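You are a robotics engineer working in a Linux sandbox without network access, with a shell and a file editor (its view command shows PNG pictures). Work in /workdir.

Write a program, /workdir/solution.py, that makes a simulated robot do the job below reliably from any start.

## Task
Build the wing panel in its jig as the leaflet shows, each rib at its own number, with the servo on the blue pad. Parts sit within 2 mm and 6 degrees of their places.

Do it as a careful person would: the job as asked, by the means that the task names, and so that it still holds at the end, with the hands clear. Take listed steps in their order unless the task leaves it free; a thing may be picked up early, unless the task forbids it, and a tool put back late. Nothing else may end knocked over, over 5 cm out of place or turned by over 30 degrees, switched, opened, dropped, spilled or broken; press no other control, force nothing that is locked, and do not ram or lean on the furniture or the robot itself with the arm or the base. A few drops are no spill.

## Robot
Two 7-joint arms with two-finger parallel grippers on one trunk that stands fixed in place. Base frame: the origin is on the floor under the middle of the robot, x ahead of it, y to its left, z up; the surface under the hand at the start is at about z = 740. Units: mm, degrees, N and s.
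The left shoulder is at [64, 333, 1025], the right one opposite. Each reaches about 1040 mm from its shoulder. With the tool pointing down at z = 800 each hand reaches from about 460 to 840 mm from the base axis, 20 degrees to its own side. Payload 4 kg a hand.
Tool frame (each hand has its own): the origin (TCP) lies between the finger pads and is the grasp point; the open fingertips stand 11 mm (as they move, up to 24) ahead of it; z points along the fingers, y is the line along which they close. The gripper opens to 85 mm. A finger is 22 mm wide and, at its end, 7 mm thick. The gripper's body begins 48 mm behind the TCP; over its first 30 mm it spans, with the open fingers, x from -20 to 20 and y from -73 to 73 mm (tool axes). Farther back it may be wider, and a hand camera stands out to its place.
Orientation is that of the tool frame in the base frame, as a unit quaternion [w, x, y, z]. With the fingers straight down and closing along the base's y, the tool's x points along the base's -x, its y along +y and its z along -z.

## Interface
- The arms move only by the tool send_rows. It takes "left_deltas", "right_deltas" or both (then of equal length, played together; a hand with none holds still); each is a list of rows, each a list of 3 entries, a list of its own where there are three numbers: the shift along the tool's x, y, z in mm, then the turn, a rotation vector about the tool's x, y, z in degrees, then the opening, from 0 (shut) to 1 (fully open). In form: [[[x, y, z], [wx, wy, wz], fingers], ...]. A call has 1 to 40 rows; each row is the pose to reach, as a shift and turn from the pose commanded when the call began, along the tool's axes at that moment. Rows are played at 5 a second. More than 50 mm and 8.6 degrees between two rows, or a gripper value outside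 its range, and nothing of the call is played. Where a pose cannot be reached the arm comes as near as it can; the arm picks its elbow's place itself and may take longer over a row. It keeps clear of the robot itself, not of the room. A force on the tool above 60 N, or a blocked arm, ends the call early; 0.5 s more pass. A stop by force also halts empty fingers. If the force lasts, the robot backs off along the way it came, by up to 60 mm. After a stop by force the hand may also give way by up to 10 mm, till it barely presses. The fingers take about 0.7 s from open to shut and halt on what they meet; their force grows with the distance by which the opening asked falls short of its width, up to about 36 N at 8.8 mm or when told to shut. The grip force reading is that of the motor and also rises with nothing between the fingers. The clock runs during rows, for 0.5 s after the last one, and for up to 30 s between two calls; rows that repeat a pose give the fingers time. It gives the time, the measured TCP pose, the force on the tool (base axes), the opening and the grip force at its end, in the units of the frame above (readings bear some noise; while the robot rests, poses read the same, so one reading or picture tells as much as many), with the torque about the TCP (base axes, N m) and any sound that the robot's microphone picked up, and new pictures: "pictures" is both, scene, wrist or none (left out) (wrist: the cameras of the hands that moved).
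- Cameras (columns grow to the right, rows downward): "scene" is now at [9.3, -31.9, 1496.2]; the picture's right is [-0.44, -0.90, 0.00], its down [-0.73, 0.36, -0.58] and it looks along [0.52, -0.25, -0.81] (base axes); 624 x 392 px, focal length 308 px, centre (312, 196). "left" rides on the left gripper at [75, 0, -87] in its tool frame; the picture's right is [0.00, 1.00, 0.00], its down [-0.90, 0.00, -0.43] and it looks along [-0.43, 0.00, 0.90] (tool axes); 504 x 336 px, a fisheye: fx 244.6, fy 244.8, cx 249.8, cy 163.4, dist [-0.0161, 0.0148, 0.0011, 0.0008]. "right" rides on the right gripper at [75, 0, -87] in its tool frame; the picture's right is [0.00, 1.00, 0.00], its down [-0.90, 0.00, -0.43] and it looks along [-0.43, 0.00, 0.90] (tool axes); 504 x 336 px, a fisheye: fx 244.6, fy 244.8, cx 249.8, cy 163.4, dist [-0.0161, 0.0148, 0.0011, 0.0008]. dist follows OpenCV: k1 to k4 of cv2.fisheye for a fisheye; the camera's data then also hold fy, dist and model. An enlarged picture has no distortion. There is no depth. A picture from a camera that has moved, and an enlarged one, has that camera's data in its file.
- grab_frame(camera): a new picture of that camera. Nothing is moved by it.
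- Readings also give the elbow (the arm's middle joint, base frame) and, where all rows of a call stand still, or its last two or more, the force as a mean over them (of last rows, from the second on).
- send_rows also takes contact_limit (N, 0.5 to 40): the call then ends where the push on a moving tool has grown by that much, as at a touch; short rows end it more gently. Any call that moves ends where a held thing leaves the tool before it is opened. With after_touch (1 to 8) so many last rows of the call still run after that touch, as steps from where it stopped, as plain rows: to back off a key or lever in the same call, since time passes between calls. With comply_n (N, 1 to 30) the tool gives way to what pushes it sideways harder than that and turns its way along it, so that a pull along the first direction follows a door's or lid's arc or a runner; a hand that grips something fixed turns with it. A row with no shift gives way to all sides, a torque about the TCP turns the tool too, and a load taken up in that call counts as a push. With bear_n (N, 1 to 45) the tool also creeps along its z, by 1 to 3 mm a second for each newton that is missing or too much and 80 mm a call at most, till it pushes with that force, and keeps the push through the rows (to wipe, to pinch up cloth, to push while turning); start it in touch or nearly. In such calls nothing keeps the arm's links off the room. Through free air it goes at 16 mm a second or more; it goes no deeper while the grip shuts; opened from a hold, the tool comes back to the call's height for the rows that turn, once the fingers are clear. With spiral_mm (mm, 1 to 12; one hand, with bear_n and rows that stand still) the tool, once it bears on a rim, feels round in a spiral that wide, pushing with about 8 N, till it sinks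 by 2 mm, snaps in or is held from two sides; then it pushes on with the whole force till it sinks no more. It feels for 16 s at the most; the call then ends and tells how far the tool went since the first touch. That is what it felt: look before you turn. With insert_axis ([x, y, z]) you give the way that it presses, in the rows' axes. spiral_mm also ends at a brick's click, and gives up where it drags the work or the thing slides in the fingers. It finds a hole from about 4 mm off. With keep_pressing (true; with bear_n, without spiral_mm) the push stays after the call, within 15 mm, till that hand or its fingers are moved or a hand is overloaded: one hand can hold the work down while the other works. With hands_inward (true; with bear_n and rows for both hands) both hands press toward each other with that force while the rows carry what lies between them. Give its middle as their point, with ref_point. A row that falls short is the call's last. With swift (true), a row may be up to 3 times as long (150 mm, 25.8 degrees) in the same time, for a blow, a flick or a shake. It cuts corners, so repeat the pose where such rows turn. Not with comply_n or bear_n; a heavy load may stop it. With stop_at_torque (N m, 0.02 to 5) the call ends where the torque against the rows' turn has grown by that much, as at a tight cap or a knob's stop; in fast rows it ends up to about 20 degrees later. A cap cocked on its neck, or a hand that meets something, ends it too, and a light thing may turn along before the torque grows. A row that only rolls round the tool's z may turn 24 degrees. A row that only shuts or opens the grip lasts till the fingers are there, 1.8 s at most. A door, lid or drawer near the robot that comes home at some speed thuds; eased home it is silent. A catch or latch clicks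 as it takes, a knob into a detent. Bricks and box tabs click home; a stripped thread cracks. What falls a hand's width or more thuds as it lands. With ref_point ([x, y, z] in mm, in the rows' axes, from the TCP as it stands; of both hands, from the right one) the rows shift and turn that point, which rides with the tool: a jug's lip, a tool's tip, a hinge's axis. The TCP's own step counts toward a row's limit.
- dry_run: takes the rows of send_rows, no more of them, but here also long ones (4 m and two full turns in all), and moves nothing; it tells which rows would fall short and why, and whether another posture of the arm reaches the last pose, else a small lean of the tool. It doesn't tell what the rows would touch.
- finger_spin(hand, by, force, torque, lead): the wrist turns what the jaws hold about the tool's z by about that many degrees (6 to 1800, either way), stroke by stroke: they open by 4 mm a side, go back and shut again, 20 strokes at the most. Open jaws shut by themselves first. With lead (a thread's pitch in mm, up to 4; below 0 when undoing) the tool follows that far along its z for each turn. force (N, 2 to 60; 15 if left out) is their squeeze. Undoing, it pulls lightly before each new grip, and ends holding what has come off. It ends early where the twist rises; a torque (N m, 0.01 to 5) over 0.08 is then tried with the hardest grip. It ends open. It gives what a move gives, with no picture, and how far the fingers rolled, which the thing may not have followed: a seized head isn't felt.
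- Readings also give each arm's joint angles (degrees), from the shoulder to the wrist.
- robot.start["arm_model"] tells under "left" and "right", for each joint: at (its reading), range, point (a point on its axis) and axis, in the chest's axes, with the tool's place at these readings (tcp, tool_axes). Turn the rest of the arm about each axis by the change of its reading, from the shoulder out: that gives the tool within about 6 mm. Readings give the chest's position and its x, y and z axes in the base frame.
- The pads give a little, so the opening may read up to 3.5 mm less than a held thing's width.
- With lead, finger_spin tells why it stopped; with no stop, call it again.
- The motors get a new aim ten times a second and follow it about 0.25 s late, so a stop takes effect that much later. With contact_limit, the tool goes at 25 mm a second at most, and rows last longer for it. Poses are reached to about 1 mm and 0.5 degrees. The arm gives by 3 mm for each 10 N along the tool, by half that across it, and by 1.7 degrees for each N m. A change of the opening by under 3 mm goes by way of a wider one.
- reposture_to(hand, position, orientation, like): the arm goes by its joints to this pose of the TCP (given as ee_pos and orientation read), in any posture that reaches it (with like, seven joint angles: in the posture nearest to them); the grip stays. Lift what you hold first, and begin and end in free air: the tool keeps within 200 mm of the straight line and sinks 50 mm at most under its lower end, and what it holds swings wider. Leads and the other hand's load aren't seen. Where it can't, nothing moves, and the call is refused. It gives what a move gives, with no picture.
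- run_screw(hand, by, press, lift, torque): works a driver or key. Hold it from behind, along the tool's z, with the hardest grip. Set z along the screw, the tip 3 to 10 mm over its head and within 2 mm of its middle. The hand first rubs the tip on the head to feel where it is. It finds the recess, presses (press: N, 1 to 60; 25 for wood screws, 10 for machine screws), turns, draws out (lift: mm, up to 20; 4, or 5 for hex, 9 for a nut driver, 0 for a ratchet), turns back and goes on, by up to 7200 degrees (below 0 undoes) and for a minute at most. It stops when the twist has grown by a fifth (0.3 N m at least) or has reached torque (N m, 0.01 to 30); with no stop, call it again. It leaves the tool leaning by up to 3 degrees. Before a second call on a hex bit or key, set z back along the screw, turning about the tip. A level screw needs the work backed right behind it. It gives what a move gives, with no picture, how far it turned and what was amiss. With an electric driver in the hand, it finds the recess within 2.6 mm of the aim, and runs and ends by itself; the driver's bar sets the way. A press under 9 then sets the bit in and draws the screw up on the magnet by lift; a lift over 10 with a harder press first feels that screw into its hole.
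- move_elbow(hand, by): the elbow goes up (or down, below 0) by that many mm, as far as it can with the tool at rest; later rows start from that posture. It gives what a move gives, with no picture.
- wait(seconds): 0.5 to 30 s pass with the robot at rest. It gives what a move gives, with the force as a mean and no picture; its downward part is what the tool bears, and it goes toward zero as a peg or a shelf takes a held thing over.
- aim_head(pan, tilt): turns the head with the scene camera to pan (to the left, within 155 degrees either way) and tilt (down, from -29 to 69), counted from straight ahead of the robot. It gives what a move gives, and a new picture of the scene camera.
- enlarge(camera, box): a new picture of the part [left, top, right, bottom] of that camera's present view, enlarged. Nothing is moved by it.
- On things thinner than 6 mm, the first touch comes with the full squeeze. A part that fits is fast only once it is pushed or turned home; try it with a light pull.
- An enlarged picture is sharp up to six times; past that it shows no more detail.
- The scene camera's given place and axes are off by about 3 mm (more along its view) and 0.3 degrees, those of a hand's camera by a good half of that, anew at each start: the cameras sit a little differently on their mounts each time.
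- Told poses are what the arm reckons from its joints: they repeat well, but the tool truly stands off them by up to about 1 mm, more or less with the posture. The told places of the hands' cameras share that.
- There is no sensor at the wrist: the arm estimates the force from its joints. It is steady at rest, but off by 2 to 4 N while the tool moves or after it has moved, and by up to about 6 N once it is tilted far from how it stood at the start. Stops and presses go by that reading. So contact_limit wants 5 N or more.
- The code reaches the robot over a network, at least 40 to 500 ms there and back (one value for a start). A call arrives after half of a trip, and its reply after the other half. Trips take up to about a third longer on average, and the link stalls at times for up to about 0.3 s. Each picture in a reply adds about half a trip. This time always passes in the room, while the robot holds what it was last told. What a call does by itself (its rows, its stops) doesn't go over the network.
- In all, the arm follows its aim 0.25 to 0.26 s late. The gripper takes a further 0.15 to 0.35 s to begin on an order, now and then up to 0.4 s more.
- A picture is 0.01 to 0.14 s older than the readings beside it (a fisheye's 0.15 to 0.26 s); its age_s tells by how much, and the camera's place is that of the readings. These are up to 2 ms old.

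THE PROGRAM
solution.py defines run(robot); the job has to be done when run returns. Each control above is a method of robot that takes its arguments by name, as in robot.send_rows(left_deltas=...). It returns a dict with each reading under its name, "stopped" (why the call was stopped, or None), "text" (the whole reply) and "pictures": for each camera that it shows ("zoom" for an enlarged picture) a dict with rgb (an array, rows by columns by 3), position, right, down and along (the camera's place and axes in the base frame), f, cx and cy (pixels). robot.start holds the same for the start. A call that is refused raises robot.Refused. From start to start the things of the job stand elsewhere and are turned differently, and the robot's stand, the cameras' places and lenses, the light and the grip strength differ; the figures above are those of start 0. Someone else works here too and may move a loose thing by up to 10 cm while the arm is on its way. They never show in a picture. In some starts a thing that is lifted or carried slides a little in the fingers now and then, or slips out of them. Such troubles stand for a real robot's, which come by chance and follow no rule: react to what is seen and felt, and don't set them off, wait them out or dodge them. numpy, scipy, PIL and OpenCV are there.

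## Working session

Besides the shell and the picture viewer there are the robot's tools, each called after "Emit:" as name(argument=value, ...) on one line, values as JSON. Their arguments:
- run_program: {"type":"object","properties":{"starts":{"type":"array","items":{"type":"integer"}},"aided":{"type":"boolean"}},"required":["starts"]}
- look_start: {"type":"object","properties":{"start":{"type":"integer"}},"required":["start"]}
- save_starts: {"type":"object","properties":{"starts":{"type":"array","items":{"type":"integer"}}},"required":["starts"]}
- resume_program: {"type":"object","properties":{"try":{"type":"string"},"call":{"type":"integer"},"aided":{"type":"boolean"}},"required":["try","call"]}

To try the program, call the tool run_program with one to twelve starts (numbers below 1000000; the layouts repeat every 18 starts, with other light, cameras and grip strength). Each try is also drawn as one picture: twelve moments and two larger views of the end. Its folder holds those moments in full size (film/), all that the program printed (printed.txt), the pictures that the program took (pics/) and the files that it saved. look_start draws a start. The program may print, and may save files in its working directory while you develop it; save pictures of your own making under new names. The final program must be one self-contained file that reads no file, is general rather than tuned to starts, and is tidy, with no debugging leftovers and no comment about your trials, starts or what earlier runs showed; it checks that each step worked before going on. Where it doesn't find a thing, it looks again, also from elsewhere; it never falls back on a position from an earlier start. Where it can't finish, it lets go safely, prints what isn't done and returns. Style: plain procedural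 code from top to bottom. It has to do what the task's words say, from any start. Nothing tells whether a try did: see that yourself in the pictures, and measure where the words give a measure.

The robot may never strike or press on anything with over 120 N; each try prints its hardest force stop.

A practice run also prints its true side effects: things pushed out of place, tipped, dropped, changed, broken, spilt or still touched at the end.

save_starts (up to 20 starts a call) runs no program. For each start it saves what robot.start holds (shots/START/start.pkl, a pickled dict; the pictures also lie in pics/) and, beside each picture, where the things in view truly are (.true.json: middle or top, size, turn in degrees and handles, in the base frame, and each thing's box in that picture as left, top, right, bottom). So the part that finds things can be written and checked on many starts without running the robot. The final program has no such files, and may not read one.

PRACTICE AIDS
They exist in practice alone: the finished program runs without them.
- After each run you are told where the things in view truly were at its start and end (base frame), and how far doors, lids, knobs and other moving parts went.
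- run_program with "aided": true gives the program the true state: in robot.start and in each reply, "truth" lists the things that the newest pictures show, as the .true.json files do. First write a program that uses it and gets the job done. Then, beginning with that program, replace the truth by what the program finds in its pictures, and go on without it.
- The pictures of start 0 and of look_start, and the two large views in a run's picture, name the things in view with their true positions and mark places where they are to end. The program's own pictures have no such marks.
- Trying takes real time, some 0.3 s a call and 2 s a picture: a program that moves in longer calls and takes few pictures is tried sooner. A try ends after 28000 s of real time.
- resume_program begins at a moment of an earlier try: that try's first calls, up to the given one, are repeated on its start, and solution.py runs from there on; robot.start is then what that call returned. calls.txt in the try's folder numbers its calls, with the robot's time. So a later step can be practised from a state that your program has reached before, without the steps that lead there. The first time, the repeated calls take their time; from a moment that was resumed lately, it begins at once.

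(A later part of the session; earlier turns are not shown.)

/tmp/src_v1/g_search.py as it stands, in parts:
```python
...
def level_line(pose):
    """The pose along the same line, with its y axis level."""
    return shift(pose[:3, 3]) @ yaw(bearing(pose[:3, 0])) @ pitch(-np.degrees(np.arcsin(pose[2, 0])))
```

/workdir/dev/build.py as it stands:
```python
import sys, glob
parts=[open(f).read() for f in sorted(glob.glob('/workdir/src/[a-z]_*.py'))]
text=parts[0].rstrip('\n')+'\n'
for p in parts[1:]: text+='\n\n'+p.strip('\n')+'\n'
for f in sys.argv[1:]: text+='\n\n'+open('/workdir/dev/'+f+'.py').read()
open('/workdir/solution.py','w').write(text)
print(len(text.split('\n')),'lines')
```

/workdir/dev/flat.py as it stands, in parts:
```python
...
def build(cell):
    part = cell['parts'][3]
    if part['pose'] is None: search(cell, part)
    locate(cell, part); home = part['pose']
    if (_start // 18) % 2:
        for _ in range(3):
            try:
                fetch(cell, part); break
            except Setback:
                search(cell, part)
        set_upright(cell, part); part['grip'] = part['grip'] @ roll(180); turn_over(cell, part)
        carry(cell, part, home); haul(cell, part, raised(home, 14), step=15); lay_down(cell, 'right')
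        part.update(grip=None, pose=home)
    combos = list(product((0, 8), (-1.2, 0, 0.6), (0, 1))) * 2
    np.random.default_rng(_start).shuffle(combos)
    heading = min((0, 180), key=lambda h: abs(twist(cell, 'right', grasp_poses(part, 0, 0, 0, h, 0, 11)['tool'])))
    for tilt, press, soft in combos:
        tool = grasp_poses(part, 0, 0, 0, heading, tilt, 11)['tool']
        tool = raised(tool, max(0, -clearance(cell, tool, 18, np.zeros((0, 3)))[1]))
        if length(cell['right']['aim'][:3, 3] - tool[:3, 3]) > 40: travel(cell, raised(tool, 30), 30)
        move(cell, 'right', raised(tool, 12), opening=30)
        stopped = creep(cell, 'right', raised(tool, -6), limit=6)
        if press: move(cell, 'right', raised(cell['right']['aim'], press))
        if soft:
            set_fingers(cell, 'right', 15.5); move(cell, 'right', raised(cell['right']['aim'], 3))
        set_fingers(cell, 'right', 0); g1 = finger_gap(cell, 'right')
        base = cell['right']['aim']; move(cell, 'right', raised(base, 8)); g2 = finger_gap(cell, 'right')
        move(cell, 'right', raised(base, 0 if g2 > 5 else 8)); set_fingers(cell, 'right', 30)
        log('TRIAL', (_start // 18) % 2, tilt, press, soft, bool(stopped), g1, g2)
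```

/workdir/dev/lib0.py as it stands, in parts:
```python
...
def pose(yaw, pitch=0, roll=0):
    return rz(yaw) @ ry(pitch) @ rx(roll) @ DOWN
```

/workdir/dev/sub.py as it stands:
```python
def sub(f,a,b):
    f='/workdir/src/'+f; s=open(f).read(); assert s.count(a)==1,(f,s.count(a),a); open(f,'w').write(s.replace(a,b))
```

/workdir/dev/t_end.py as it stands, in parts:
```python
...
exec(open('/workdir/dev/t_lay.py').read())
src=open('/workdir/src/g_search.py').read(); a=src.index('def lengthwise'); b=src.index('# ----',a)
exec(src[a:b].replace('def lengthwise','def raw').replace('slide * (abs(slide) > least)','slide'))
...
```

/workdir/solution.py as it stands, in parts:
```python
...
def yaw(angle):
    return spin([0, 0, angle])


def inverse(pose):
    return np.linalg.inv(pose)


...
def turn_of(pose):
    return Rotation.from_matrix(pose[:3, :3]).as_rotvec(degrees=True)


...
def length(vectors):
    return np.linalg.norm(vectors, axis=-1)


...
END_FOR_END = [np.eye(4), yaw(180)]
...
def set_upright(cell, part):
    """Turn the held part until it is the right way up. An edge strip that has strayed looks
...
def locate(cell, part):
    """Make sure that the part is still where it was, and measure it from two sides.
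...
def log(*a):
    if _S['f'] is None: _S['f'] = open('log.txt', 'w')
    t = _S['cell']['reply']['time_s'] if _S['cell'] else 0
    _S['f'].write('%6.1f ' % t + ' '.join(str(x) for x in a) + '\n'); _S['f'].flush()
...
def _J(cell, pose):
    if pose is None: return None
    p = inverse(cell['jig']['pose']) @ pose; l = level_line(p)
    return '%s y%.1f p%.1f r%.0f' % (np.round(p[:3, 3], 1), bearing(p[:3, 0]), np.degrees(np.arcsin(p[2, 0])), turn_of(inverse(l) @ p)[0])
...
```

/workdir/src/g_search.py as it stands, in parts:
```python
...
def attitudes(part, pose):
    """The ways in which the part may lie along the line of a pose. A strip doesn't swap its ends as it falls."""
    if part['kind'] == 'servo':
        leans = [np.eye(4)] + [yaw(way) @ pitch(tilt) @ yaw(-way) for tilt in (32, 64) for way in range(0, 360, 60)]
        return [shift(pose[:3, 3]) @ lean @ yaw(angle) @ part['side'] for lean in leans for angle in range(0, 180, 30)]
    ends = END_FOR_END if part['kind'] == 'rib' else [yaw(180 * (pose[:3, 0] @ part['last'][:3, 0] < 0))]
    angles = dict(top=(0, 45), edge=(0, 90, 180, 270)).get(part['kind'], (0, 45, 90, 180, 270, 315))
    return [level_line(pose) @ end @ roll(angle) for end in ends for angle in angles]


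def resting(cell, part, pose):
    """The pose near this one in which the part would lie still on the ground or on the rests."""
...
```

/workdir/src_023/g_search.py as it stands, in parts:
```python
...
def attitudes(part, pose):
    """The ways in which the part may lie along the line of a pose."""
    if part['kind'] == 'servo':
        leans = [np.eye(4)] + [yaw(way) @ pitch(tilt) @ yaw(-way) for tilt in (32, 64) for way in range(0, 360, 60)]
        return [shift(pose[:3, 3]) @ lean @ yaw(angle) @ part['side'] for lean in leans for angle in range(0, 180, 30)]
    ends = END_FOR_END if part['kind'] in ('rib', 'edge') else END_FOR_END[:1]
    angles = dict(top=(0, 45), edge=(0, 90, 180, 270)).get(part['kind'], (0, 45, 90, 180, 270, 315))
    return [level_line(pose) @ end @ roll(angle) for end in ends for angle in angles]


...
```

```bash
cd /workdir && python3 - <<'EOF'
exec(open('dev/sub.py').read())
sub('g_search.py',''' along the line of a pose. A strip doesn't swap its ends as it falls."""''',''' along the line of a pose."""''')
sub('g_search.py',"""    ends = END_FOR_END if part['kind'] == 'rib' else [yaw(180 * (pose[:3, 0] @ part['last'][:3, 0] < 0))]
""","""    ends = END_FOR_END if part['kind'] in ('rib', 'edge') else END_FOR_END[:1]
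""")
s=open('dev/flat.py').read()
s=s.replace("locate(cell, part); home = part['pose']","locate(cell, part); log('ATT', _J(cell, part['pose'])); home = part['pose'] = resting(cell, part, level_line(part['pose']))")
s=s.replace("        set_upright(cell, part); part['grip']","        set_upright(cell, part); home = min((home, home @ yaw(180)), key=lambda h: length(turn_of(inverse(h) @ cell['jig']['pose'] @ yaw(168)))); part['grip']")
s=s.replace("        part.update(grip=None, pose=home)\n","        part.update(grip=None, pose=home)\n    part['pose'] = home\n")
open('dev/flat.py','w').write(s)
EOF
grep -n -A8 "^def attitudes" src_023/g_search.py | tail -4; python3 dev/build.py tail flat && python3 -m py_compile solution.py
```

```text
2009 lines
grep: src_023/g_search.py: No such file or directory
```

Emit:
run_program(starts=[223,241,259,277])

```text
start 223: the program ran to its end; ended at 416 s after 245 calls; force stops 0; side effects: none; picture: runs/030_start223/film.png
truly, at the start (base frame, mm): leading edge strip middle [590.0, -562.0, 765.0], turned -180.0 degrees; dark comb spar middle [590.0, -593.0, 767.0], turned 180.0 degrees; red comb spar middle [590.0, -622.0, 765.0], turned 180.0 degrees; trailing edge strip middle [630.0, -830.0, 742.0], turned -12.0 degrees; carbon spar middle [590.0, -694.0, 763.0], turned 180.0 degrees; spruce stringer middle [590.0, -723.0, 763.0], turned 180.0 degrees; spruce stringer middle [590.0, -752.0, 763.0], turned 180.0 degrees; wing rib middle [672.0, -25.0, 767.0], turned -90.0 degrees; wing rib middle [672.0, 55.0, 767.0], turned -90.0 degrees; wing rib middle [672.0, -65.0, 767.0], turned -90.0 degrees; wing rib middle [672.0, 15.0, 767.0], turned -90.0 degrees; wing rib middle [488.0, 35.0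, 767.0], turned -90.0 degrees; wing rib middle [488.0, -45.0, 767.0], turned -90.0 degrees; wing rib middle [488.0, 75.0, 767.0], turned -90.0 degrees; wing rib middle [488.0, -85.0, 767.0], turned -90.0 degrees; wing rib middle [488.0, -5.0, 767.0], turned -90.0 degrees
truly, at the end (base frame, mm): leading edge strip middle [590.0, -562.0, 765.0], turned -180.0 degrees; dark comb spar middle [590.0, -593.0, 767.0], turned -180.0 degrees; red comb spar middle [590.0, -622.0, 765.0], turned -180.0 degrees; trailing edge strip middle [630.0, -824.0, 742.0], turned -11.0 degrees; carbon spar middle [590.0, -694.0, 763.0], turned -180.0 degrees; spruce stringer middle [590.0, -723.0, 763.0], turned -180.0 degrees; spruce stringer middle [590.0, -752.0, 763.0], turned -180.0 degrees; wing rib middle [672.0, -25.0, 767.0], turned -90.0 degrees; wing rib middle [672.0, 55.0, 767.0], turned -90.0 degrees; wing rib middle [672.0, -65.0, 767.0], turned -90.0 degrees; wing rib middle [672.0, 15.0, 767.0], turned -90.0 degrees; wing rib middle [488.0, 35.0, 767.0], turned -90.0 degrees; wing rib middle [488.0, -45.0, 767.0], turned -90.0 degrees; wing rib middle [488.0, 75.0, 767.0], turned -90.0 degrees; wing rib middle [488.0, -85.0, 767.0], turned -90.0 degrees; wing rib middle [488.0, -5.0, 767.0], turned -90.0 degrees
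Not done, out of place: dark comb, red comb, leading edge, trailing edge, rib 1, rib 2, rib 3, rib 4, rib 5, rib 6, rib 7, rib 8, rib 9, servo, carbon spar, front stringer, rear stringer

start 241: the program crashed; ended at 294 s after 124 calls; force stops 0; side effects: wing trailing is still touched; picture: runs/030_start241/film.png
truly, at the start (base frame, mm): leading edge strip middle [590.0, -562.0, 765.0], turned -180.0 degrees; dark comb spar middle [590.0, -593.0, 767.0], turned -180.0 degrees; red comb spar middle [590.0, -622.0, 765.0], turned -180.0 degrees; trailing edge strip middle [630.0, -830.0, 742.0], turned -12.0 degrees; carbon spar middle [590.0, -694.0, 763.0], turned -180.0 degrees; spruce stringer middle [590.0, -723.0, 763.0], turned -180.0 degrees; spruce stringer middle [590.0, -752.0, 763.0], turned -180.0 degrees; wing rib middle [672.0, -25.0, 767.0], turned -90.0 degrees; wing rib middle [672.0, 55.0, 767.0], turned -90.0 degrees; wing rib middle [672.0, -65.0, 767.0], turned -90.0 degrees; wing rib middle [672.0, 15.0, 767.0], turned -90.0 degrees; wing rib middle [488.0, 35.0, 767.0], turned -90.0 degrees; wing rib middle [488.0, -45.0, 767.0], turned -90.0 degrees; wing rib middle [488.0, 75.0, 767.0], turned -90.0 degrees; wing rib middle [488.0, -85.0, 767.0], turned -90.0 degrees; wing rib middle [488.0, -5.0, 767.0], turned -90.0 degrees
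truly, at the end (base frame, mm): leading edge strip middle [590.0, -562.0, 765.0], turned -180.0 degrees; dark comb spar middle [590.0, -593.0, 767.0], turned -180.0 degrees; red comb spar middle [590.0, -622.0, 765.0], turned -180.0 degrees; trailing edge strip middle [628.0, -800.0, 802.0], turned -7.0 degrees; carbon spar middle [590.0, -694.0, 763.0], turned -180.0 degrees; spruce stringer middle [590.0, -723.0, 763.0], turned -180.0 degrees; spruce stringer middle [590.0, -752.0, 763.0], turned -180.0 degrees; wing rib middle [672.0, -25.0, 767.0], turned -90.0 degrees; wing rib middle [672.0, 55.0, 767.0], turned -90.0 degrees; wing rib middle [672.0, -65.0, 767.0], turned -90.0 degrees; wing rib middle [672.0, 15.0, 767.0], turned -90.0 degrees; wing rib middle [488.0, 35.0, 767.0], turned -90.0 degrees; wing rib middle [488.0, -45.0, 767.0], turned -90.0 degrees; wing rib middle [488.0, 75.0, 767.0], turned -90.0 degrees; wing rib middle [488.0, -85.0, 767.0], turned -90.0 degrees; wing rib middle [488.0, -5.0, 767.0], turned -90.0 degrees
Traceback (most recent call last):
  File "solution.py", line 1890, in run
    build(cell)
    ~~~~~^^^^^^
  File "solution.py", line 1990, in build
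    carry(cell, part, home); haul(cell, part, raised(home, 14), step=15); lay_down(cell, 'right')
    ~~~~~^^^^^^^^^^^^^^^^^^
  File "solution.py", line 1359, in carry
    haul(cell, part, aloft(cell, part, pose))
    ~~~~^^^^^^^^^^^^^^^^^^^^^^^^^^^^^^^^^^^^^
  File "solution.py", line 1941, in g
    try: r = f(*a, **k)
             ~^^^^^^^^^
  File "solution.py", line 1343, in haul
    raise Setback('it did not get through')
<run_path>.Setback: it did not get through

start 259: the program ran to its end; ended at 486 s after 241 calls; force stops 0; side effects: none; picture: runs/030_start259/film.png
truly, at the start (base frame, mm): leading edge strip middle [590.0, -562.0, 765.0], turned -180.0 degrees; dark comb spar middle [590.0, -593.0, 767.0], turned -180.0 degrees; red comb spar middle [590.0, -622.0, 765.0], turned -180.0 degrees; trailing edge strip middle [630.0, -830.0, 742.0], turned -12.0 degrees; carbon spar middle [590.0, -694.0, 763.0], turned -180.0 degrees; spruce stringer middle [590.0, -723.0, 763.0], turned -180.0 degrees; spruce stringer middle [590.0, -752.0, 763.0], turned -180.0 degrees; wing rib middle [672.0, -25.0, 767.0], turned -90.0 degrees; wing rib middle [672.0, 55.0, 767.0], turned -90.0 degrees; wing rib middle [672.0, -65.0, 767.0], turned -90.0 degrees; wing rib middle [672.0, 15.0, 767.0], turned -90.0 degrees; wing rib middle [488.0, 35.0, 767.0], turned -90.0 degrees; wing rib middle [488.0, -45.0, 767.0], turned -90.0 degrees; wing rib middle [488.0, 75.0, 767.0], turned -90.0 degrees; wing rib middle [488.0, -85.0, 767.0], turned -90.0 degrees; wing rib middle [488.0, -5.0, 767.0], turned -90.0 degrees
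truly, at the end (base frame, mm): leading edge strip middle [590.0, -562.0, 765.0], turned -180.0 degrees; dark comb spar middle [590.0, -593.0, 767.0], turned -180.0 degrees; red comb spar middle [590.0, -622.0, 765.0], turned -180.0 degrees; trailing edge strip middle [632.0, -822.0, 742.0], turned -12.0 degrees; carbon spar middle [590.0, -694.0, 763.0], turned -180.0 degrees; spruce stringer middle [590.0, -723.0, 763.0], turned -180.0 degrees; spruce stringer middle [590.0, -752.0, 763.0], turned -180.0 degrees; wing rib middle [672.0, -25.0, 767.0], turned -90.0 degrees; wing rib middle [672.0, 55.0, 767.0], turned -90.0 degrees; wing rib middle [672.0, -65.0, 767.0], turned -90.0 degrees; wing rib middle [672.0, 15.0, 767.0], turned -90.0 degrees; wing rib middle [488.0, 35.0, 767.0], turned -90.0 degrees; wing rib middle [488.0, -45.0, 767.0], turned -90.0 degrees; wing rib middle [488.0, 75.0, 767.0], turned -90.0 degrees; wing rib middle [488.0, -85.0, 767.0], turned -90.0 degrees; wing rib middle [488.0, -5.0, 767.0], turned -90.0 degrees
Not done, out of place: dark comb, red comb, leading edge, trailing edge, rib 1, rib 2, rib 3, rib 4, rib 5, rib 6, rib 7, rib 8, rib 9, servo, carbon spar, front stringer, rear stringer

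start 277: the program crashed; ended at 234 s after 95 calls; force stops 0; side effects: wing trailing is still touched; picture: runs/030_start277/film.png
truly, at the start (base frame, mm): leading edge strip middle [590.0, -562.0, 765.0], turned -180.0 degrees; dark comb spar middle [590.0, -593.0, 767.0], turned 180.0 degrees; red comb spar middle [590.0, -622.0, 765.0], turned 180.0 degrees; trailing edge strip middle [630.0, -830.0, 742.0], turned -12.0 degrees; carbon spar middle [590.0, -694.0, 763.0], turned 180.0 degrees; spruce stringer middle [590.0, -723.0, 763.0], turned 180.0 degrees; spruce stringer middle [590.0, -752.0, 763.0], turned 180.0 degrees; wing rib middle [672.0, -25.0, 767.0], turned -90.0 degrees; wing rib middle [672.0, 55.0, 767.0], turned -90.0 degrees; wing rib middle [672.0, -65.0, 767.0], turned -90.0 degrees; wing rib middle [672.0, 15.0, 767.0], turned -90.0 degrees; wing rib middle [488.0, 35.0, 767.0], turned -90.0 degrees; wing rib middle [488.0, -45.0, 767.0], turned -90.0 degrees; wing rib middle [488.0, 75.0, 767.0], turned -90.0 degrees; wing rib middle [488.0, -85.0, 767.0], turned -90.0 degrees; wing rib middle [488.0, -5.0, 767.0], turned -90.0 degrees
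truly, at the end (base frame, mm): leading edge strip middle [590.0, -562.0, 765.0], turned -180.0 degrees; dark comb spar middle [590.0, -593.0, 767.0], turned -180.0 degrees; red comb spar middle [590.0, -622.0, 765.0], turned -180.0 degrees; trailing edge strip middle [628.0, -799.0, 804.0], turned -7.0 degrees; carbon spar middle [590.0, -694.0, 763.0], turned -180.0 degrees; spruce stringer middle [590.0, -723.0, 763.0], turned -180.0 degrees; spruce stringer middle [590.0, -752.0, 763.0], turned -180.0 degrees; wing rib middle [672.0, -25.0, 767.0], turned -90.0 degrees; wing rib middle [672.0, 55.0, 767.0], turned -90.0 degrees; wing rib middle [672.0, -65.0, 767.0], turned -90.0 degrees; wing rib middle [672.0, 15.0, 767.0], turned -90.0 degrees; wing rib middle [488.0, 35.0, 767.0], turned -90.0 degrees; wing rib middle [488.0, -45.0, 767.0], turned -90.0 degrees; wing rib middle [488.0, 75.0, 767.0], turned -90.0 degrees; wing rib middle [488.0, -85.0, 767.0], turned -90.0 degrees; wing rib middle [488.0, -5.0, 767.0], turned -90.0 degrees
Traceback (most recent call last):
  File "solution.py", line 1890, in run
    build(cell)
    ~~~~~^^^^^^
  File "solution.py", line 1990, in build
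    carry(cell, part, home); haul(cell, part, raised(home, 14), step=15); lay_down(cell, 'right')
    ~~~~~^^^^^^^^^^^^^^^^^^
  File "solution.py", line 1359, in carry
    haul(cell, part, aloft(cell, part, pose))
    ~~~~^^^^^^^^^^^^^^^^^^^^^^^^^^^^^^^^^^^^^
  File "solution.py", line 1941, in g
    try: r = f(*a, **k)
             ~^^^^^^^^^
  File "solution.py", line 1343, in haul
    raise Setback('it did not get through')
<run_path>.Setback: it did not get through
```

```bash
cd /workdir && cat > dev/t_flat.py <<'EOF'
import sys,glob
from collections import defaultdict
R=defaultdict(list)
for f in sorted(glob.glob(f'runs/{sys.argv[1]}_*/log.txt')):
    seq=''
    for l in open(f):
        if 'ATT' in l or 'SECTION' in l or 'SETBACK' in l: print('  ',' '.join(l.split()))
        if 'TRIAL' in l:
            _,_,up,tilt,press,soft,st,g1,g2=l.split(); ok=float(g2)>14
            R[(up,int(tilt),float(press),soft)].append(ok); seq+='+' if ok else '-'
    print(f,seq)
for k in sorted(R): print(k,''.join('+' if x else '-' for x in R[k]))
EOF
python3 dev/t_flat.py 030; grep -h "force on the tool passed" runs/030*/log.txt | wc -l
```

```text
   122.5 ATT [ 59.7 -500. -24.5] y168.3 p-0.0 r-0
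runs/030_start223/log.txt -+-+----++--++--------+-
   126.6 ATT [ 59.7 -499.6 -24.5] y168.3 p0.0 r-0
   147.0 SETBACK in take the fingers missed it
   230.3 SECTION trailing edge [ 11.7 -0.6 130.9] y-90.3 p-0.1 r-0
   294.3 SETBACK in haul it did not get through
runs/030_start241/log.txt 
   149.8 ATT [ 61.5 -500.2 -24.5] y168.3 p0.0 r0
runs/030_start259/log.txt +++--+--++--------------
   136.5 ATT [ 59.8 -499.9 -24.5] y168.4 p0.0 r-0
   167.2 SECTION trailing edge [ 8.3 -0.2 129.8] y-89.9 p-0.2 r-0
   234.4 SETBACK in haul it did not get through
runs/030_start277/log.txt 
('0', 0, -1.2, '0') ----
('0', 0, -1.2, '1') ----
('0', 0, 0.0, '0') ----
('0', 0, 0.0, '1') ----
('0', 0, 0.6, '0') ----
('0', 0, 0.6, '1') ----
('0', 8, -1.2, '0') +++-
('0', 8, -1.2, '1') +-++
('0', 8, 0.0, '0') ----
('0', 8, 0.0, '1') -++-
('0', 8, 0.6, '0') +++-
('0', 8, 0.6, '1') +-+-
0
```

```bash
cd /workdir; wc -l src/*.py; cat src/h_grasp.py
```

```text
  103 src/a_head.py
  217 src/b_shapes.py
  144 src/c_fit.py
   46 src/d_hand.py
  206 src/e_motion.py
  135 src/f_look.py
  327 src/g_search.py
  332 src/h_grasp.py
  150 src/i_seat.py
  231 src/k_run.py
 1891 total

# ---------------------------------------------------------------- choosing a grip
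# A grip is the pose of the part in the axes of the tool that holds it.

UNFIT = 15.0


def held_at(grip):
    """How far along the part from its middle the pads are."""
    return apply(inverse(grip), [0, 0, 20])[0]


def seat_cost(cell, part, goal, grip, width, obstacles):
    """How awkward it is for the right hand to set the part down at the goal with this grip."""
    tool = goal @ inverse(grip)
    if (abs(held_at(grip)) > 0.3 * part['size'][0] + 5 or tool[2, 2] > -0.75 or abs(tool[2, 1]) > 0.15
            or not all(reachable(cell, 'right', raised(tool, z)) for z in (0, 35))):
        return UNFIT
    room = min(clearance(cell, tool, width + 3, obstacles))
    return abs(wrap(bearing(tool[:3, 0]) - 60)) / 150 + max(0, 2 - room) if room > 0.3 else UNFIT


def goal_for(cell, part, grip, width, obstacles):
    """The cost and the pose of the best way to set the part in its place with this grip."""
    goals = [cell['jig']['pose'] @ part['place'] @ alike for alike in part['alike']]
    return min(((seat_cost(cell, part, goal, grip, width, obstacles), goal) for goal in goals), key=lambda way: way[0])


def grasp_options(part):
    """Ways to take the part from above, the plainest first."""
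    half, bulk = part['size'][0] / 2, part['size'][1:].max()
    best_spot = 68 - half if part['kind'] == 'rib' else 0
    spots = best_spot + np.arange(-20, 21) * (5.0 if part['kind'] == 'rib' else 9.5)
    spots = [0.0] if part['kind'] == 'servo' else spots[np.abs(spots) < half]
    bites = {part['bite'], 4.5 if part['kind'] in ('rib', 'comb') else part['bite']}
    options = []
    for quarter in (0, 90, 180, 270):
        slope = wrap(roll_of(part['pose']) + quarter)
        for lean in {0, round(slope / 2), round(slope)}:
            slack = slope - lean
            if abs(lean) < 48 and abs(slack) < (46 if part['kind'] == 'top' else 28):
                cost = abs(lean) / 10 + abs(slack) * bulk / 150
                options += [(cost + abs(spot - best_spot) / 30 + abs(tilt) / 9 + (part['bite'] - bite) / 2,
                             quarter, slack, spot, heading, tilt, bite)
                            for spot in spots for heading in (0, 180) for bite in bites
                            for tilt in (-30, -20, -10, 0, 8, 16, 24, 34, 46)]
    return sorted(options)


def grasp_poses(part, quarter, slack, spot, heading, tilt, bite):
    """The tool's pose, the part's pose once the pads have squared it up, the room that it
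    takes between them and how much of its lower side they cover."""
    near = part['handle'][np.abs(part['handle'][:, 0] - spot) < 11]
    seen, squared = apply(roll(slack - quarter), near), apply(roll(-quarter), near)
    middle, span = (seen.min(0) + seen.max(0)) / 2, np.ptp(seen[:, 1])
    depth = max(seen[:, 2].min() - (2.5 if part['kind'] == 'edge' else 1.0), seen[:, 2].max() - bite)
    shoulder = min(seen[side * (seen[:, 1] - middle[1]) > span / 2 - 1.5, 2].max() for side in (-1, 1))
    width, frame = part.get('width', np.ptp(squared[:, 1])), part['pose'] @ roll(quarter - slack)
    tool = frame @ shift(spot, middle[1], depth) @ pointing(heading, tilt) @ shift(0, 0, -fingertip(width))
    held = frame @ shift((middle - (squared.min(0) + squared.max(0)) / 2) * (0, 1, 1)) @ roll(-quarter)
    return dict(tool=tool, held=held, width=width, span=span,
                bite=shoulder - depth + 11 * abs(np.sin(np.radians(tilt))))


def plan_grasp(cell, part, more=()):
    """The best way for the right hand to take the part; None if there is no room for the fingers."""
    others = obstacle_points(placed(cell, part.get('strips', [part])))
    around = np.concatenate([others, obstacle_points([part, *more])])
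    around = around[length(around - part['pose'][:3, 3]) < part['size'][0] / 2 + 220]
    best = None
    for cost, *option in grasp_options(part):
        if best is not None and cost >= best['cost']:
            break
        grasp = grasp_poses(part, *option)
        if grasp['tool'][2, 2] > -0.6 or not all(
                reachable(cell, 'right', grasp['tool'] @ shift(0, 0, z)) for z in (0, -45)):
            continue
        floor = clearance(cell, grasp['tool'], grasp['width'], around[:0])[1]
        lift = max(0, -floor)
        tool, bite = raised(grasp['tool'], lift), grasp['bite'] - lift
        if bite < 1.7:
            continue
        room, opening = max((min(3.5, clearance(cell, tool, grasp['span'] + spare, around)[0]) + spare / 100,
                             grasp['span'] + spare) for spare in (12, 8, 4.5))
        if room < 0.8 or clearance(cell, tool, grasp['width'], others)[0] < 0.3:
            continue
        grip = inverse(tool) @ grasp['held']
        cost += max(0, 3 - room) + max(0, 3.5 - bite) + max(0, lift - 3) / 2 + abs(twist(cell, 'right', tool)) / 150
        cost += goal_for(cell, part, grip, grasp['width'], others)[0]
        cost += 6 * sum(length(tried[:3, 3] - tool[:3, 3]) + length(turn_of(inverse(tried) @ tool)) < 18
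                        for tried in part['tried'])
        if best is None or cost < best['cost']:
            best = dict(grasp, cost=cost, tool=tool, grip=grip, bite=bite, opening=opening, grounded=floor < 0.8)
    return best


# ---------------------------------------------------------------- taking and carrying

def holding(cell, hand):
    return cell[hand]['opening'] == 0 and finger_gap(cell, hand) > 1.2


def let_go(cell, hand, opening, back=45.0):
    set_fingers(cell, hand, opening)
    move(cell, hand, cell[hand]['aim'] @ shift(0, 0, -back), step=15)


def take(cell, hand, part, grasp):
    """Go in along the fingers from the pose before the grasp and shut them; gives the grip.
    An edge strip may lie askew between them, and on the ground they close on it softly first."""
    tool, grounded, width, edge = grasp['tool'], grasp['grounded'], grasp['width'], part['kind'] == 'edge'
    move(cell, hand, tool @ shift(0, 0, -24), step=15)
    stopped = creep(cell, hand, raised(tool, -4 * grounded), limit=6 if grounded else 8)
    sunk = (inverse(tool) @ tool_pose(cell, hand))[2, 3]
    if stopped and -sunk > max(3, grasp['bite'] - 5):
        let_go(cell, hand, grasp['opening'])
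        raise Setback('the fingers met something')
    if stopped and grounded:
        move(cell, hand, raised(cell[hand]['aim'], -1.2))
    if grounded and edge:
        set_fingers(cell, hand, width - 2.5)
        move(cell, hand, raised(cell[hand]['aim'], 3))
    set_fingers(cell, hand, 0)
    if not max(1.2, width - 3.8) < finger_gap(cell, hand) < width + (3.5 if edge else 1.8):
        let_go(cell, hand, grasp['opening'])
        raise Setback('the fingers missed it')
    return grasp['grip'] if grounded and sunk > -3 else shift(0, 0, -sunk) @ grasp['grip']


def pick(cell, part, grasp):
    """Look at the part once more from just above it, and take it with the right hand."""
    part['tried'].append(grasp['tool'])
    if not travel(cell, grasp['tool'] @ shift(0, 0, -45), grasp['opening']):
        raise Setback('the hand did not get there')
    turns = np.degrees(2 / part['size'][0])
    found = fit(part, part['pose'], spread((1, 1.5, 0.7), (1, turns / 2, 2 * turns), level_line(part['pose'])),
                [snap(cell, 'right')], placed(cell, [part]))
    error = inverse(grasp['tool']) @ found['pose'] @ inverse(part['pose']) @ grasp['tool']
    forget(part)
    if found['count'] > 12 and found['share'] < (0.3 if part['strayed'] else 0.4):
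        raise Setback('it has moved')
    part['grip'] = take(cell, 'right', part, dict(grasp, tool=grasp['tool'] @ shift(0, error[1, 3], 0)))


def check_hold(cell, part, back=(0, 0, 0)):
    """Note where the held part is; if it has gone, it fell so far back from here."""
    part['last'] = tool_pose(cell, 'right') @ part['grip']
    if not holding(cell, 'right'):
        part.update(grip=None, last=shift(back) @ part['last'])
        raise Setback('it slipped out of the fingers')


def haul(cell, part, pose, step=35.0):
    """Move the held part to a pose. A slip stops the arm about four rows late."""
    start = cell['right']['aim'] @ part['grip']
    stopped = move(cell, 'right', pose @ inverse(part['grip']), step=step, load=part['grip'][:3, 3])
    back = (start - cell['right']['aim'] @ part['grip'])[:3, 3]
    check_hold(cell, part, unit(back) * min(length(back), 4 * step * bool(stopped)))
    if stopped:
        raise Setback('it did not get through')


def aloft(cell, part, pose):
    """The pose, raised if need be so that the part passes over everything."""
    top = obstacle_points(placed(cell, [part]))[:, 2].max()
    return raised(pose, max(0, top + 12 - apply(pose, part['edges'][:, 0])[:, 2].min()))


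def carry(cell, part, pose):
    """Lift the held part, draw it away from the leaflet and take it to above the pose."""
    now = aloft(cell, part, cell['right']['aim'] @ part['grip'])
    haul(cell, part, now, step=12)
    beyond = apply(inverse(cell['jig']['pose']), now[:3, 3])[0] + part['size'][0] / 2 - 205
    if beyond > 0:
        haul(cell, part, shift(-beyond * cell['jig']['pose'][:3, 0]) @ now)
    haul(cell, part, aloft(cell, part, pose))


def measure_held(cell, part, tool, grip, views, unsure):
    """The grip of a tool on the part, refined from views."""
    pose = tool @ grip
    axes = np.c_[pose[:3, 0], tool[:3, 1], np.cross(pose[:3, 0], tool[:3, 1])]
    sliding = unsure * dict(top=0.1, comb=2, edge=2).get(part['kind'], 1)
    tipping = np.degrees(3 * unsure / part['size'][0])
    for scale in (1, 9):
        doubt = scale * spread((sliding, 0.7, unsure), (0.6, tipping, 0.35), axes)
        found = fit(part, pose, doubt, views, placed(cell, [part]), pivot=apply(tool, [0, 0, 18]), tries=150)
        if found['count'] < 25:
            return grip
        if found['share'] > 0.5:
            return inverse(tool) @ found['pose']
    raise Setback('it does not show in the fingers')


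# ---------------------------------------------------------------- gripping anew

def overturned(part):
    """Whether the held part lies askew, on its side or on its back in the fingers."""
    up = min(((part['grip'] @ alike)[:3, 2] for alike in part['alike']), key=lambda up: up[2])
    return up[2] > -0.5 or abs(up[1]) > 0.2


def level_quarter(line, grip):
    """The quarter turns of a part about the line that bring the tool holding it nearest to upright."""
    return min((0, 90, 180, 270), key=lambda angle: (line @ roll(angle) @ inverse(grip))[2, 2])


def spare_places(cell, part):
    """Poses where the held part can be laid: on free rests, the widest first, or on free and level ground.
    A pair of strips goes along the rests' outer edge, so that one stays there and the other slips down beside them."""
    jig, face = cell['jig']['pose'], roll(level_quarter(np.eye(4), part['grip']))
    now, width, paired = inverse(jig) @ part['last'], np.ptp(apply(face, part['handle'])[:, 1]), part['kind'] == 'pair'
    taken = cKDTree(apply(inverse(jig), obstacle_points(placed(cell, [part])))[:, :2])
    for host, end in product(sorted(cell['parts'], key=lambda host: -host['size'][1]), END_FOR_END):
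        pose = jig @ host['rack'] @ shift(0, (host['size'][1] / 2 + 4.7) * paired, 0) @ end @ face
        suits = host['size'][0] == part['size'][0] and (paired or host['size'][1] > width - 0.1)
        if suits and part['kind'] != 'servo' and all(
                gap_between(part, pose, other) > 14 for other in placed(cell, [part])[1:]):
            yield resting(cell, part, pose)
    spots = [(np.hypot(x - now[0, 3], y - now[1, 3]) + abs(wrap(angle - bearing(now[:3, 0]))) + abs(y) / 3, x, y, angle)
             for x in range(-120, 130, 20) for y in range(-700, 420, 12) for angle in (0, 90, 180, 270)]
    for _, x, y, angle in sorted(spots):
        pose = shift(x, y, 0) @ yaw(angle) @ face
        points = apply(pose, part['edges'][::3, 0])
        ground = ground_height(np.concatenate([points + (8, 8, 0), points - (8, 8, 0)]))
        if (np.ptp(ground) == 0 and ground[0] in (MAT, TABLE) and points[:, 0].max() < 215
                and taken.query(points[:, :2])[0].min() > 22):
            yield jig @ raised(pose, ground[0] - points[:, 2].min())


def put_aside(cell, part, wanted=None):
    """Lay the held part down where it is easy to take again, and well away from a wanted one."""
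    check_hold(cell, part)
    obstacles, opening = obstacle_points(placed(cell, [part])), finger_gap(cell, 'right') + 8
    for pose in spare_places(cell, part):
        tool = pose @ inverse(part['grip'])
        if (all(reachable(cell, 'right', raised(tool, z)) for z in (0, 70))
                and clearance(cell, tool, opening, obstacles)[0] > 2
                and (wanted is None or wanted['pose'] is None or gap_between(part, pose, wanted) > 50)):
            carry(cell, part, pose)
            haul(cell, part, raised(pose, 14), step=15)
            creep(cell, 'right', raised(tool, -6), limit=6)
            part.update(pose=pose, grip=None)
            let_go(cell, 'right', opening)
            return
    raise Setback('there is no room to lay it down')


def lay_down(cell, hand):
    """Let whatever the hand holds down till it touches, and release it there."""
    creep(cell, hand, raised(cell[hand]['aim'], BENCH + 15 - cell[hand]['aim'][2, 3]), limit=6)
    let_go(cell, hand, finger_gap(cell, hand) + 10)


def plan_turnover(cell, part):
    """Where the right hand offers the part, by how much it lies over there, and how the
    left hand holds one end of it."""
    half = part['size'][0] / 2
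    for end in sorted((-1, 1), key=lambda end: end * held_at(part['grip'])):
        stub = part['handle'][end * part['handle'][:, 0] > half - 18]
        tips = np.r_[end * (half - 18), (stub.min(0) + stub.max(0))[1:] / 2]
        hold = shift(tips) @ yaw(90 - 90 * end) @ pitch(-90) @ shift(0, 0, -fingertip(5))
        for x, y in ((20, 215), (20, 130), (-40, 215), (80, 130), (20, 300), (20, 40)):
            line = cell['jig']['pose'] @ shift(x, y, 0) @ yaw(90 * end) @ pitch(-30 * end)
            quarter = level_quarter(line, part['grip'])
            offered = raised(aloft(cell, part, line @ roll(quarter)), 25)
            poses = dict(right=offered @ inverse(part['grip']), left=offered @ hold @ yaw(end * quarter))
            if half - end * held_at(part['grip']) > 50 and all(
                    reachable(cell, hand, pose @ shift(0, 0, z)) for hand, pose in poses.items() for z in (0, -50)):
                return offered, end * quarter, hold, np.ptp(stub[:, 1])
    raise Setback('the left hand cannot reach it')


def pass_to_left(cell, part, hold, width):
    """The left hand, from just before its hold on the part, takes it from the right; gives the new grip."""
    check_hold(cell, part)
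    grip = take(cell, 'left', part, dict(tool=part['last'] @ hold, grip=inverse(hold), width=width,
                                         bite=0, opening=width + 26, grounded=False))
    part['grip'] = None
    let_go(cell, 'right', finger_gap(cell, 'right') + 14, back=60)
    return grip


def stand_up(cell, servo):
    """Pass the servo, which was taken on its back, to the left hand, which stands it on the mat."""
    jig, width = cell['jig']['pose'], 16.2
    hold = pointing(0) @ shift(0, 0, 1 - fingertip(width))
    offered = shift(480, jig[1, 3] + 280, BENCH + 230) @ pointing(-90, 90) @ inverse(hold)
    if (offered @ inverse(servo['grip']))[2, 0] < 0:
        offered, hold = offered @ yaw(180), yaw(180) @ hold
    carry(cell, servo, shift(offered[:3, 3] - servo['last'][:3, 3]) @ servo['last'])
    haul(cell, servo, offered)
    move(cell, 'left', offered @ hold @ shift(0, 0, -50), opening=width + 26)
    grip = pass_to_left(cell, servo, hold, width)
    servo.update(servo['faces'][0])
    travel(cell, jig @ shift(0, -150, 220) @ pointing(0), 85)
    move(cell, 'left', jig @ shift(5, 300, 50) @ pointing(-90))
    lay_down(cell, 'left')
    servo['pose'] = resting(cell, servo, tool_pose(cell, 'left') @ grip)


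def turn_over(cell, part):
    """Pass a part that lies on its side or back to the left hand, which rolls it upright,
    and take it again."""
    offered, angle, hold, width = plan_turnover(cell, part)
    park_left(cell)
    carry(cell, part, offered)
    move(cell, 'left', offered @ hold @ yaw(angle) @ shift(0, 0, -50), opening=width + 26)
    views = [snap(cell, 'left'), snap(cell, 'right')]
    part['grip'] = measure_held(cell, part, tool_pose(cell, 'right'), part['grip'], views, 2.0)
    joint = cell['reply']['left_joint angles'][6]
    first, last = min(((last - angle + whole, last) for last in (0, 180, -180) for whole in (0, 360, -360)),
                      key=lambda rolls: np.abs(np.add(rolls, joint)).max() + abs(rolls[1]) / 20)
    roll_hand(cell, 'left', first)
    grip = pass_to_left(cell, part, hold @ yaw(last), width)
    roll_hand(cell, 'left', last - first)
    for _ in range(3):
        tool, views = tool_pose(cell, 'left'), [snap(cell, 'left'), snap(cell, 'right')]
        if not holding(cell, 'left'):
            raise Setback('it slipped out of the left hand')
        part['pose'] = tool @ measure_held(cell, part, tool, grip, views, 2.0)
        grasp = plan_grasp(cell, part, [dict(body('hand', gripper(tool, width + 20)['solids']), pose=tool)])
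        if grasp is None:
            break
        try:
            pick(cell, part, grasp)
        except Setback:
            continue
        let_go(cell, 'left', width + 20, back=60)
        park_left(cell)
        return
    raise Setback('the right hand could not take it back')
```

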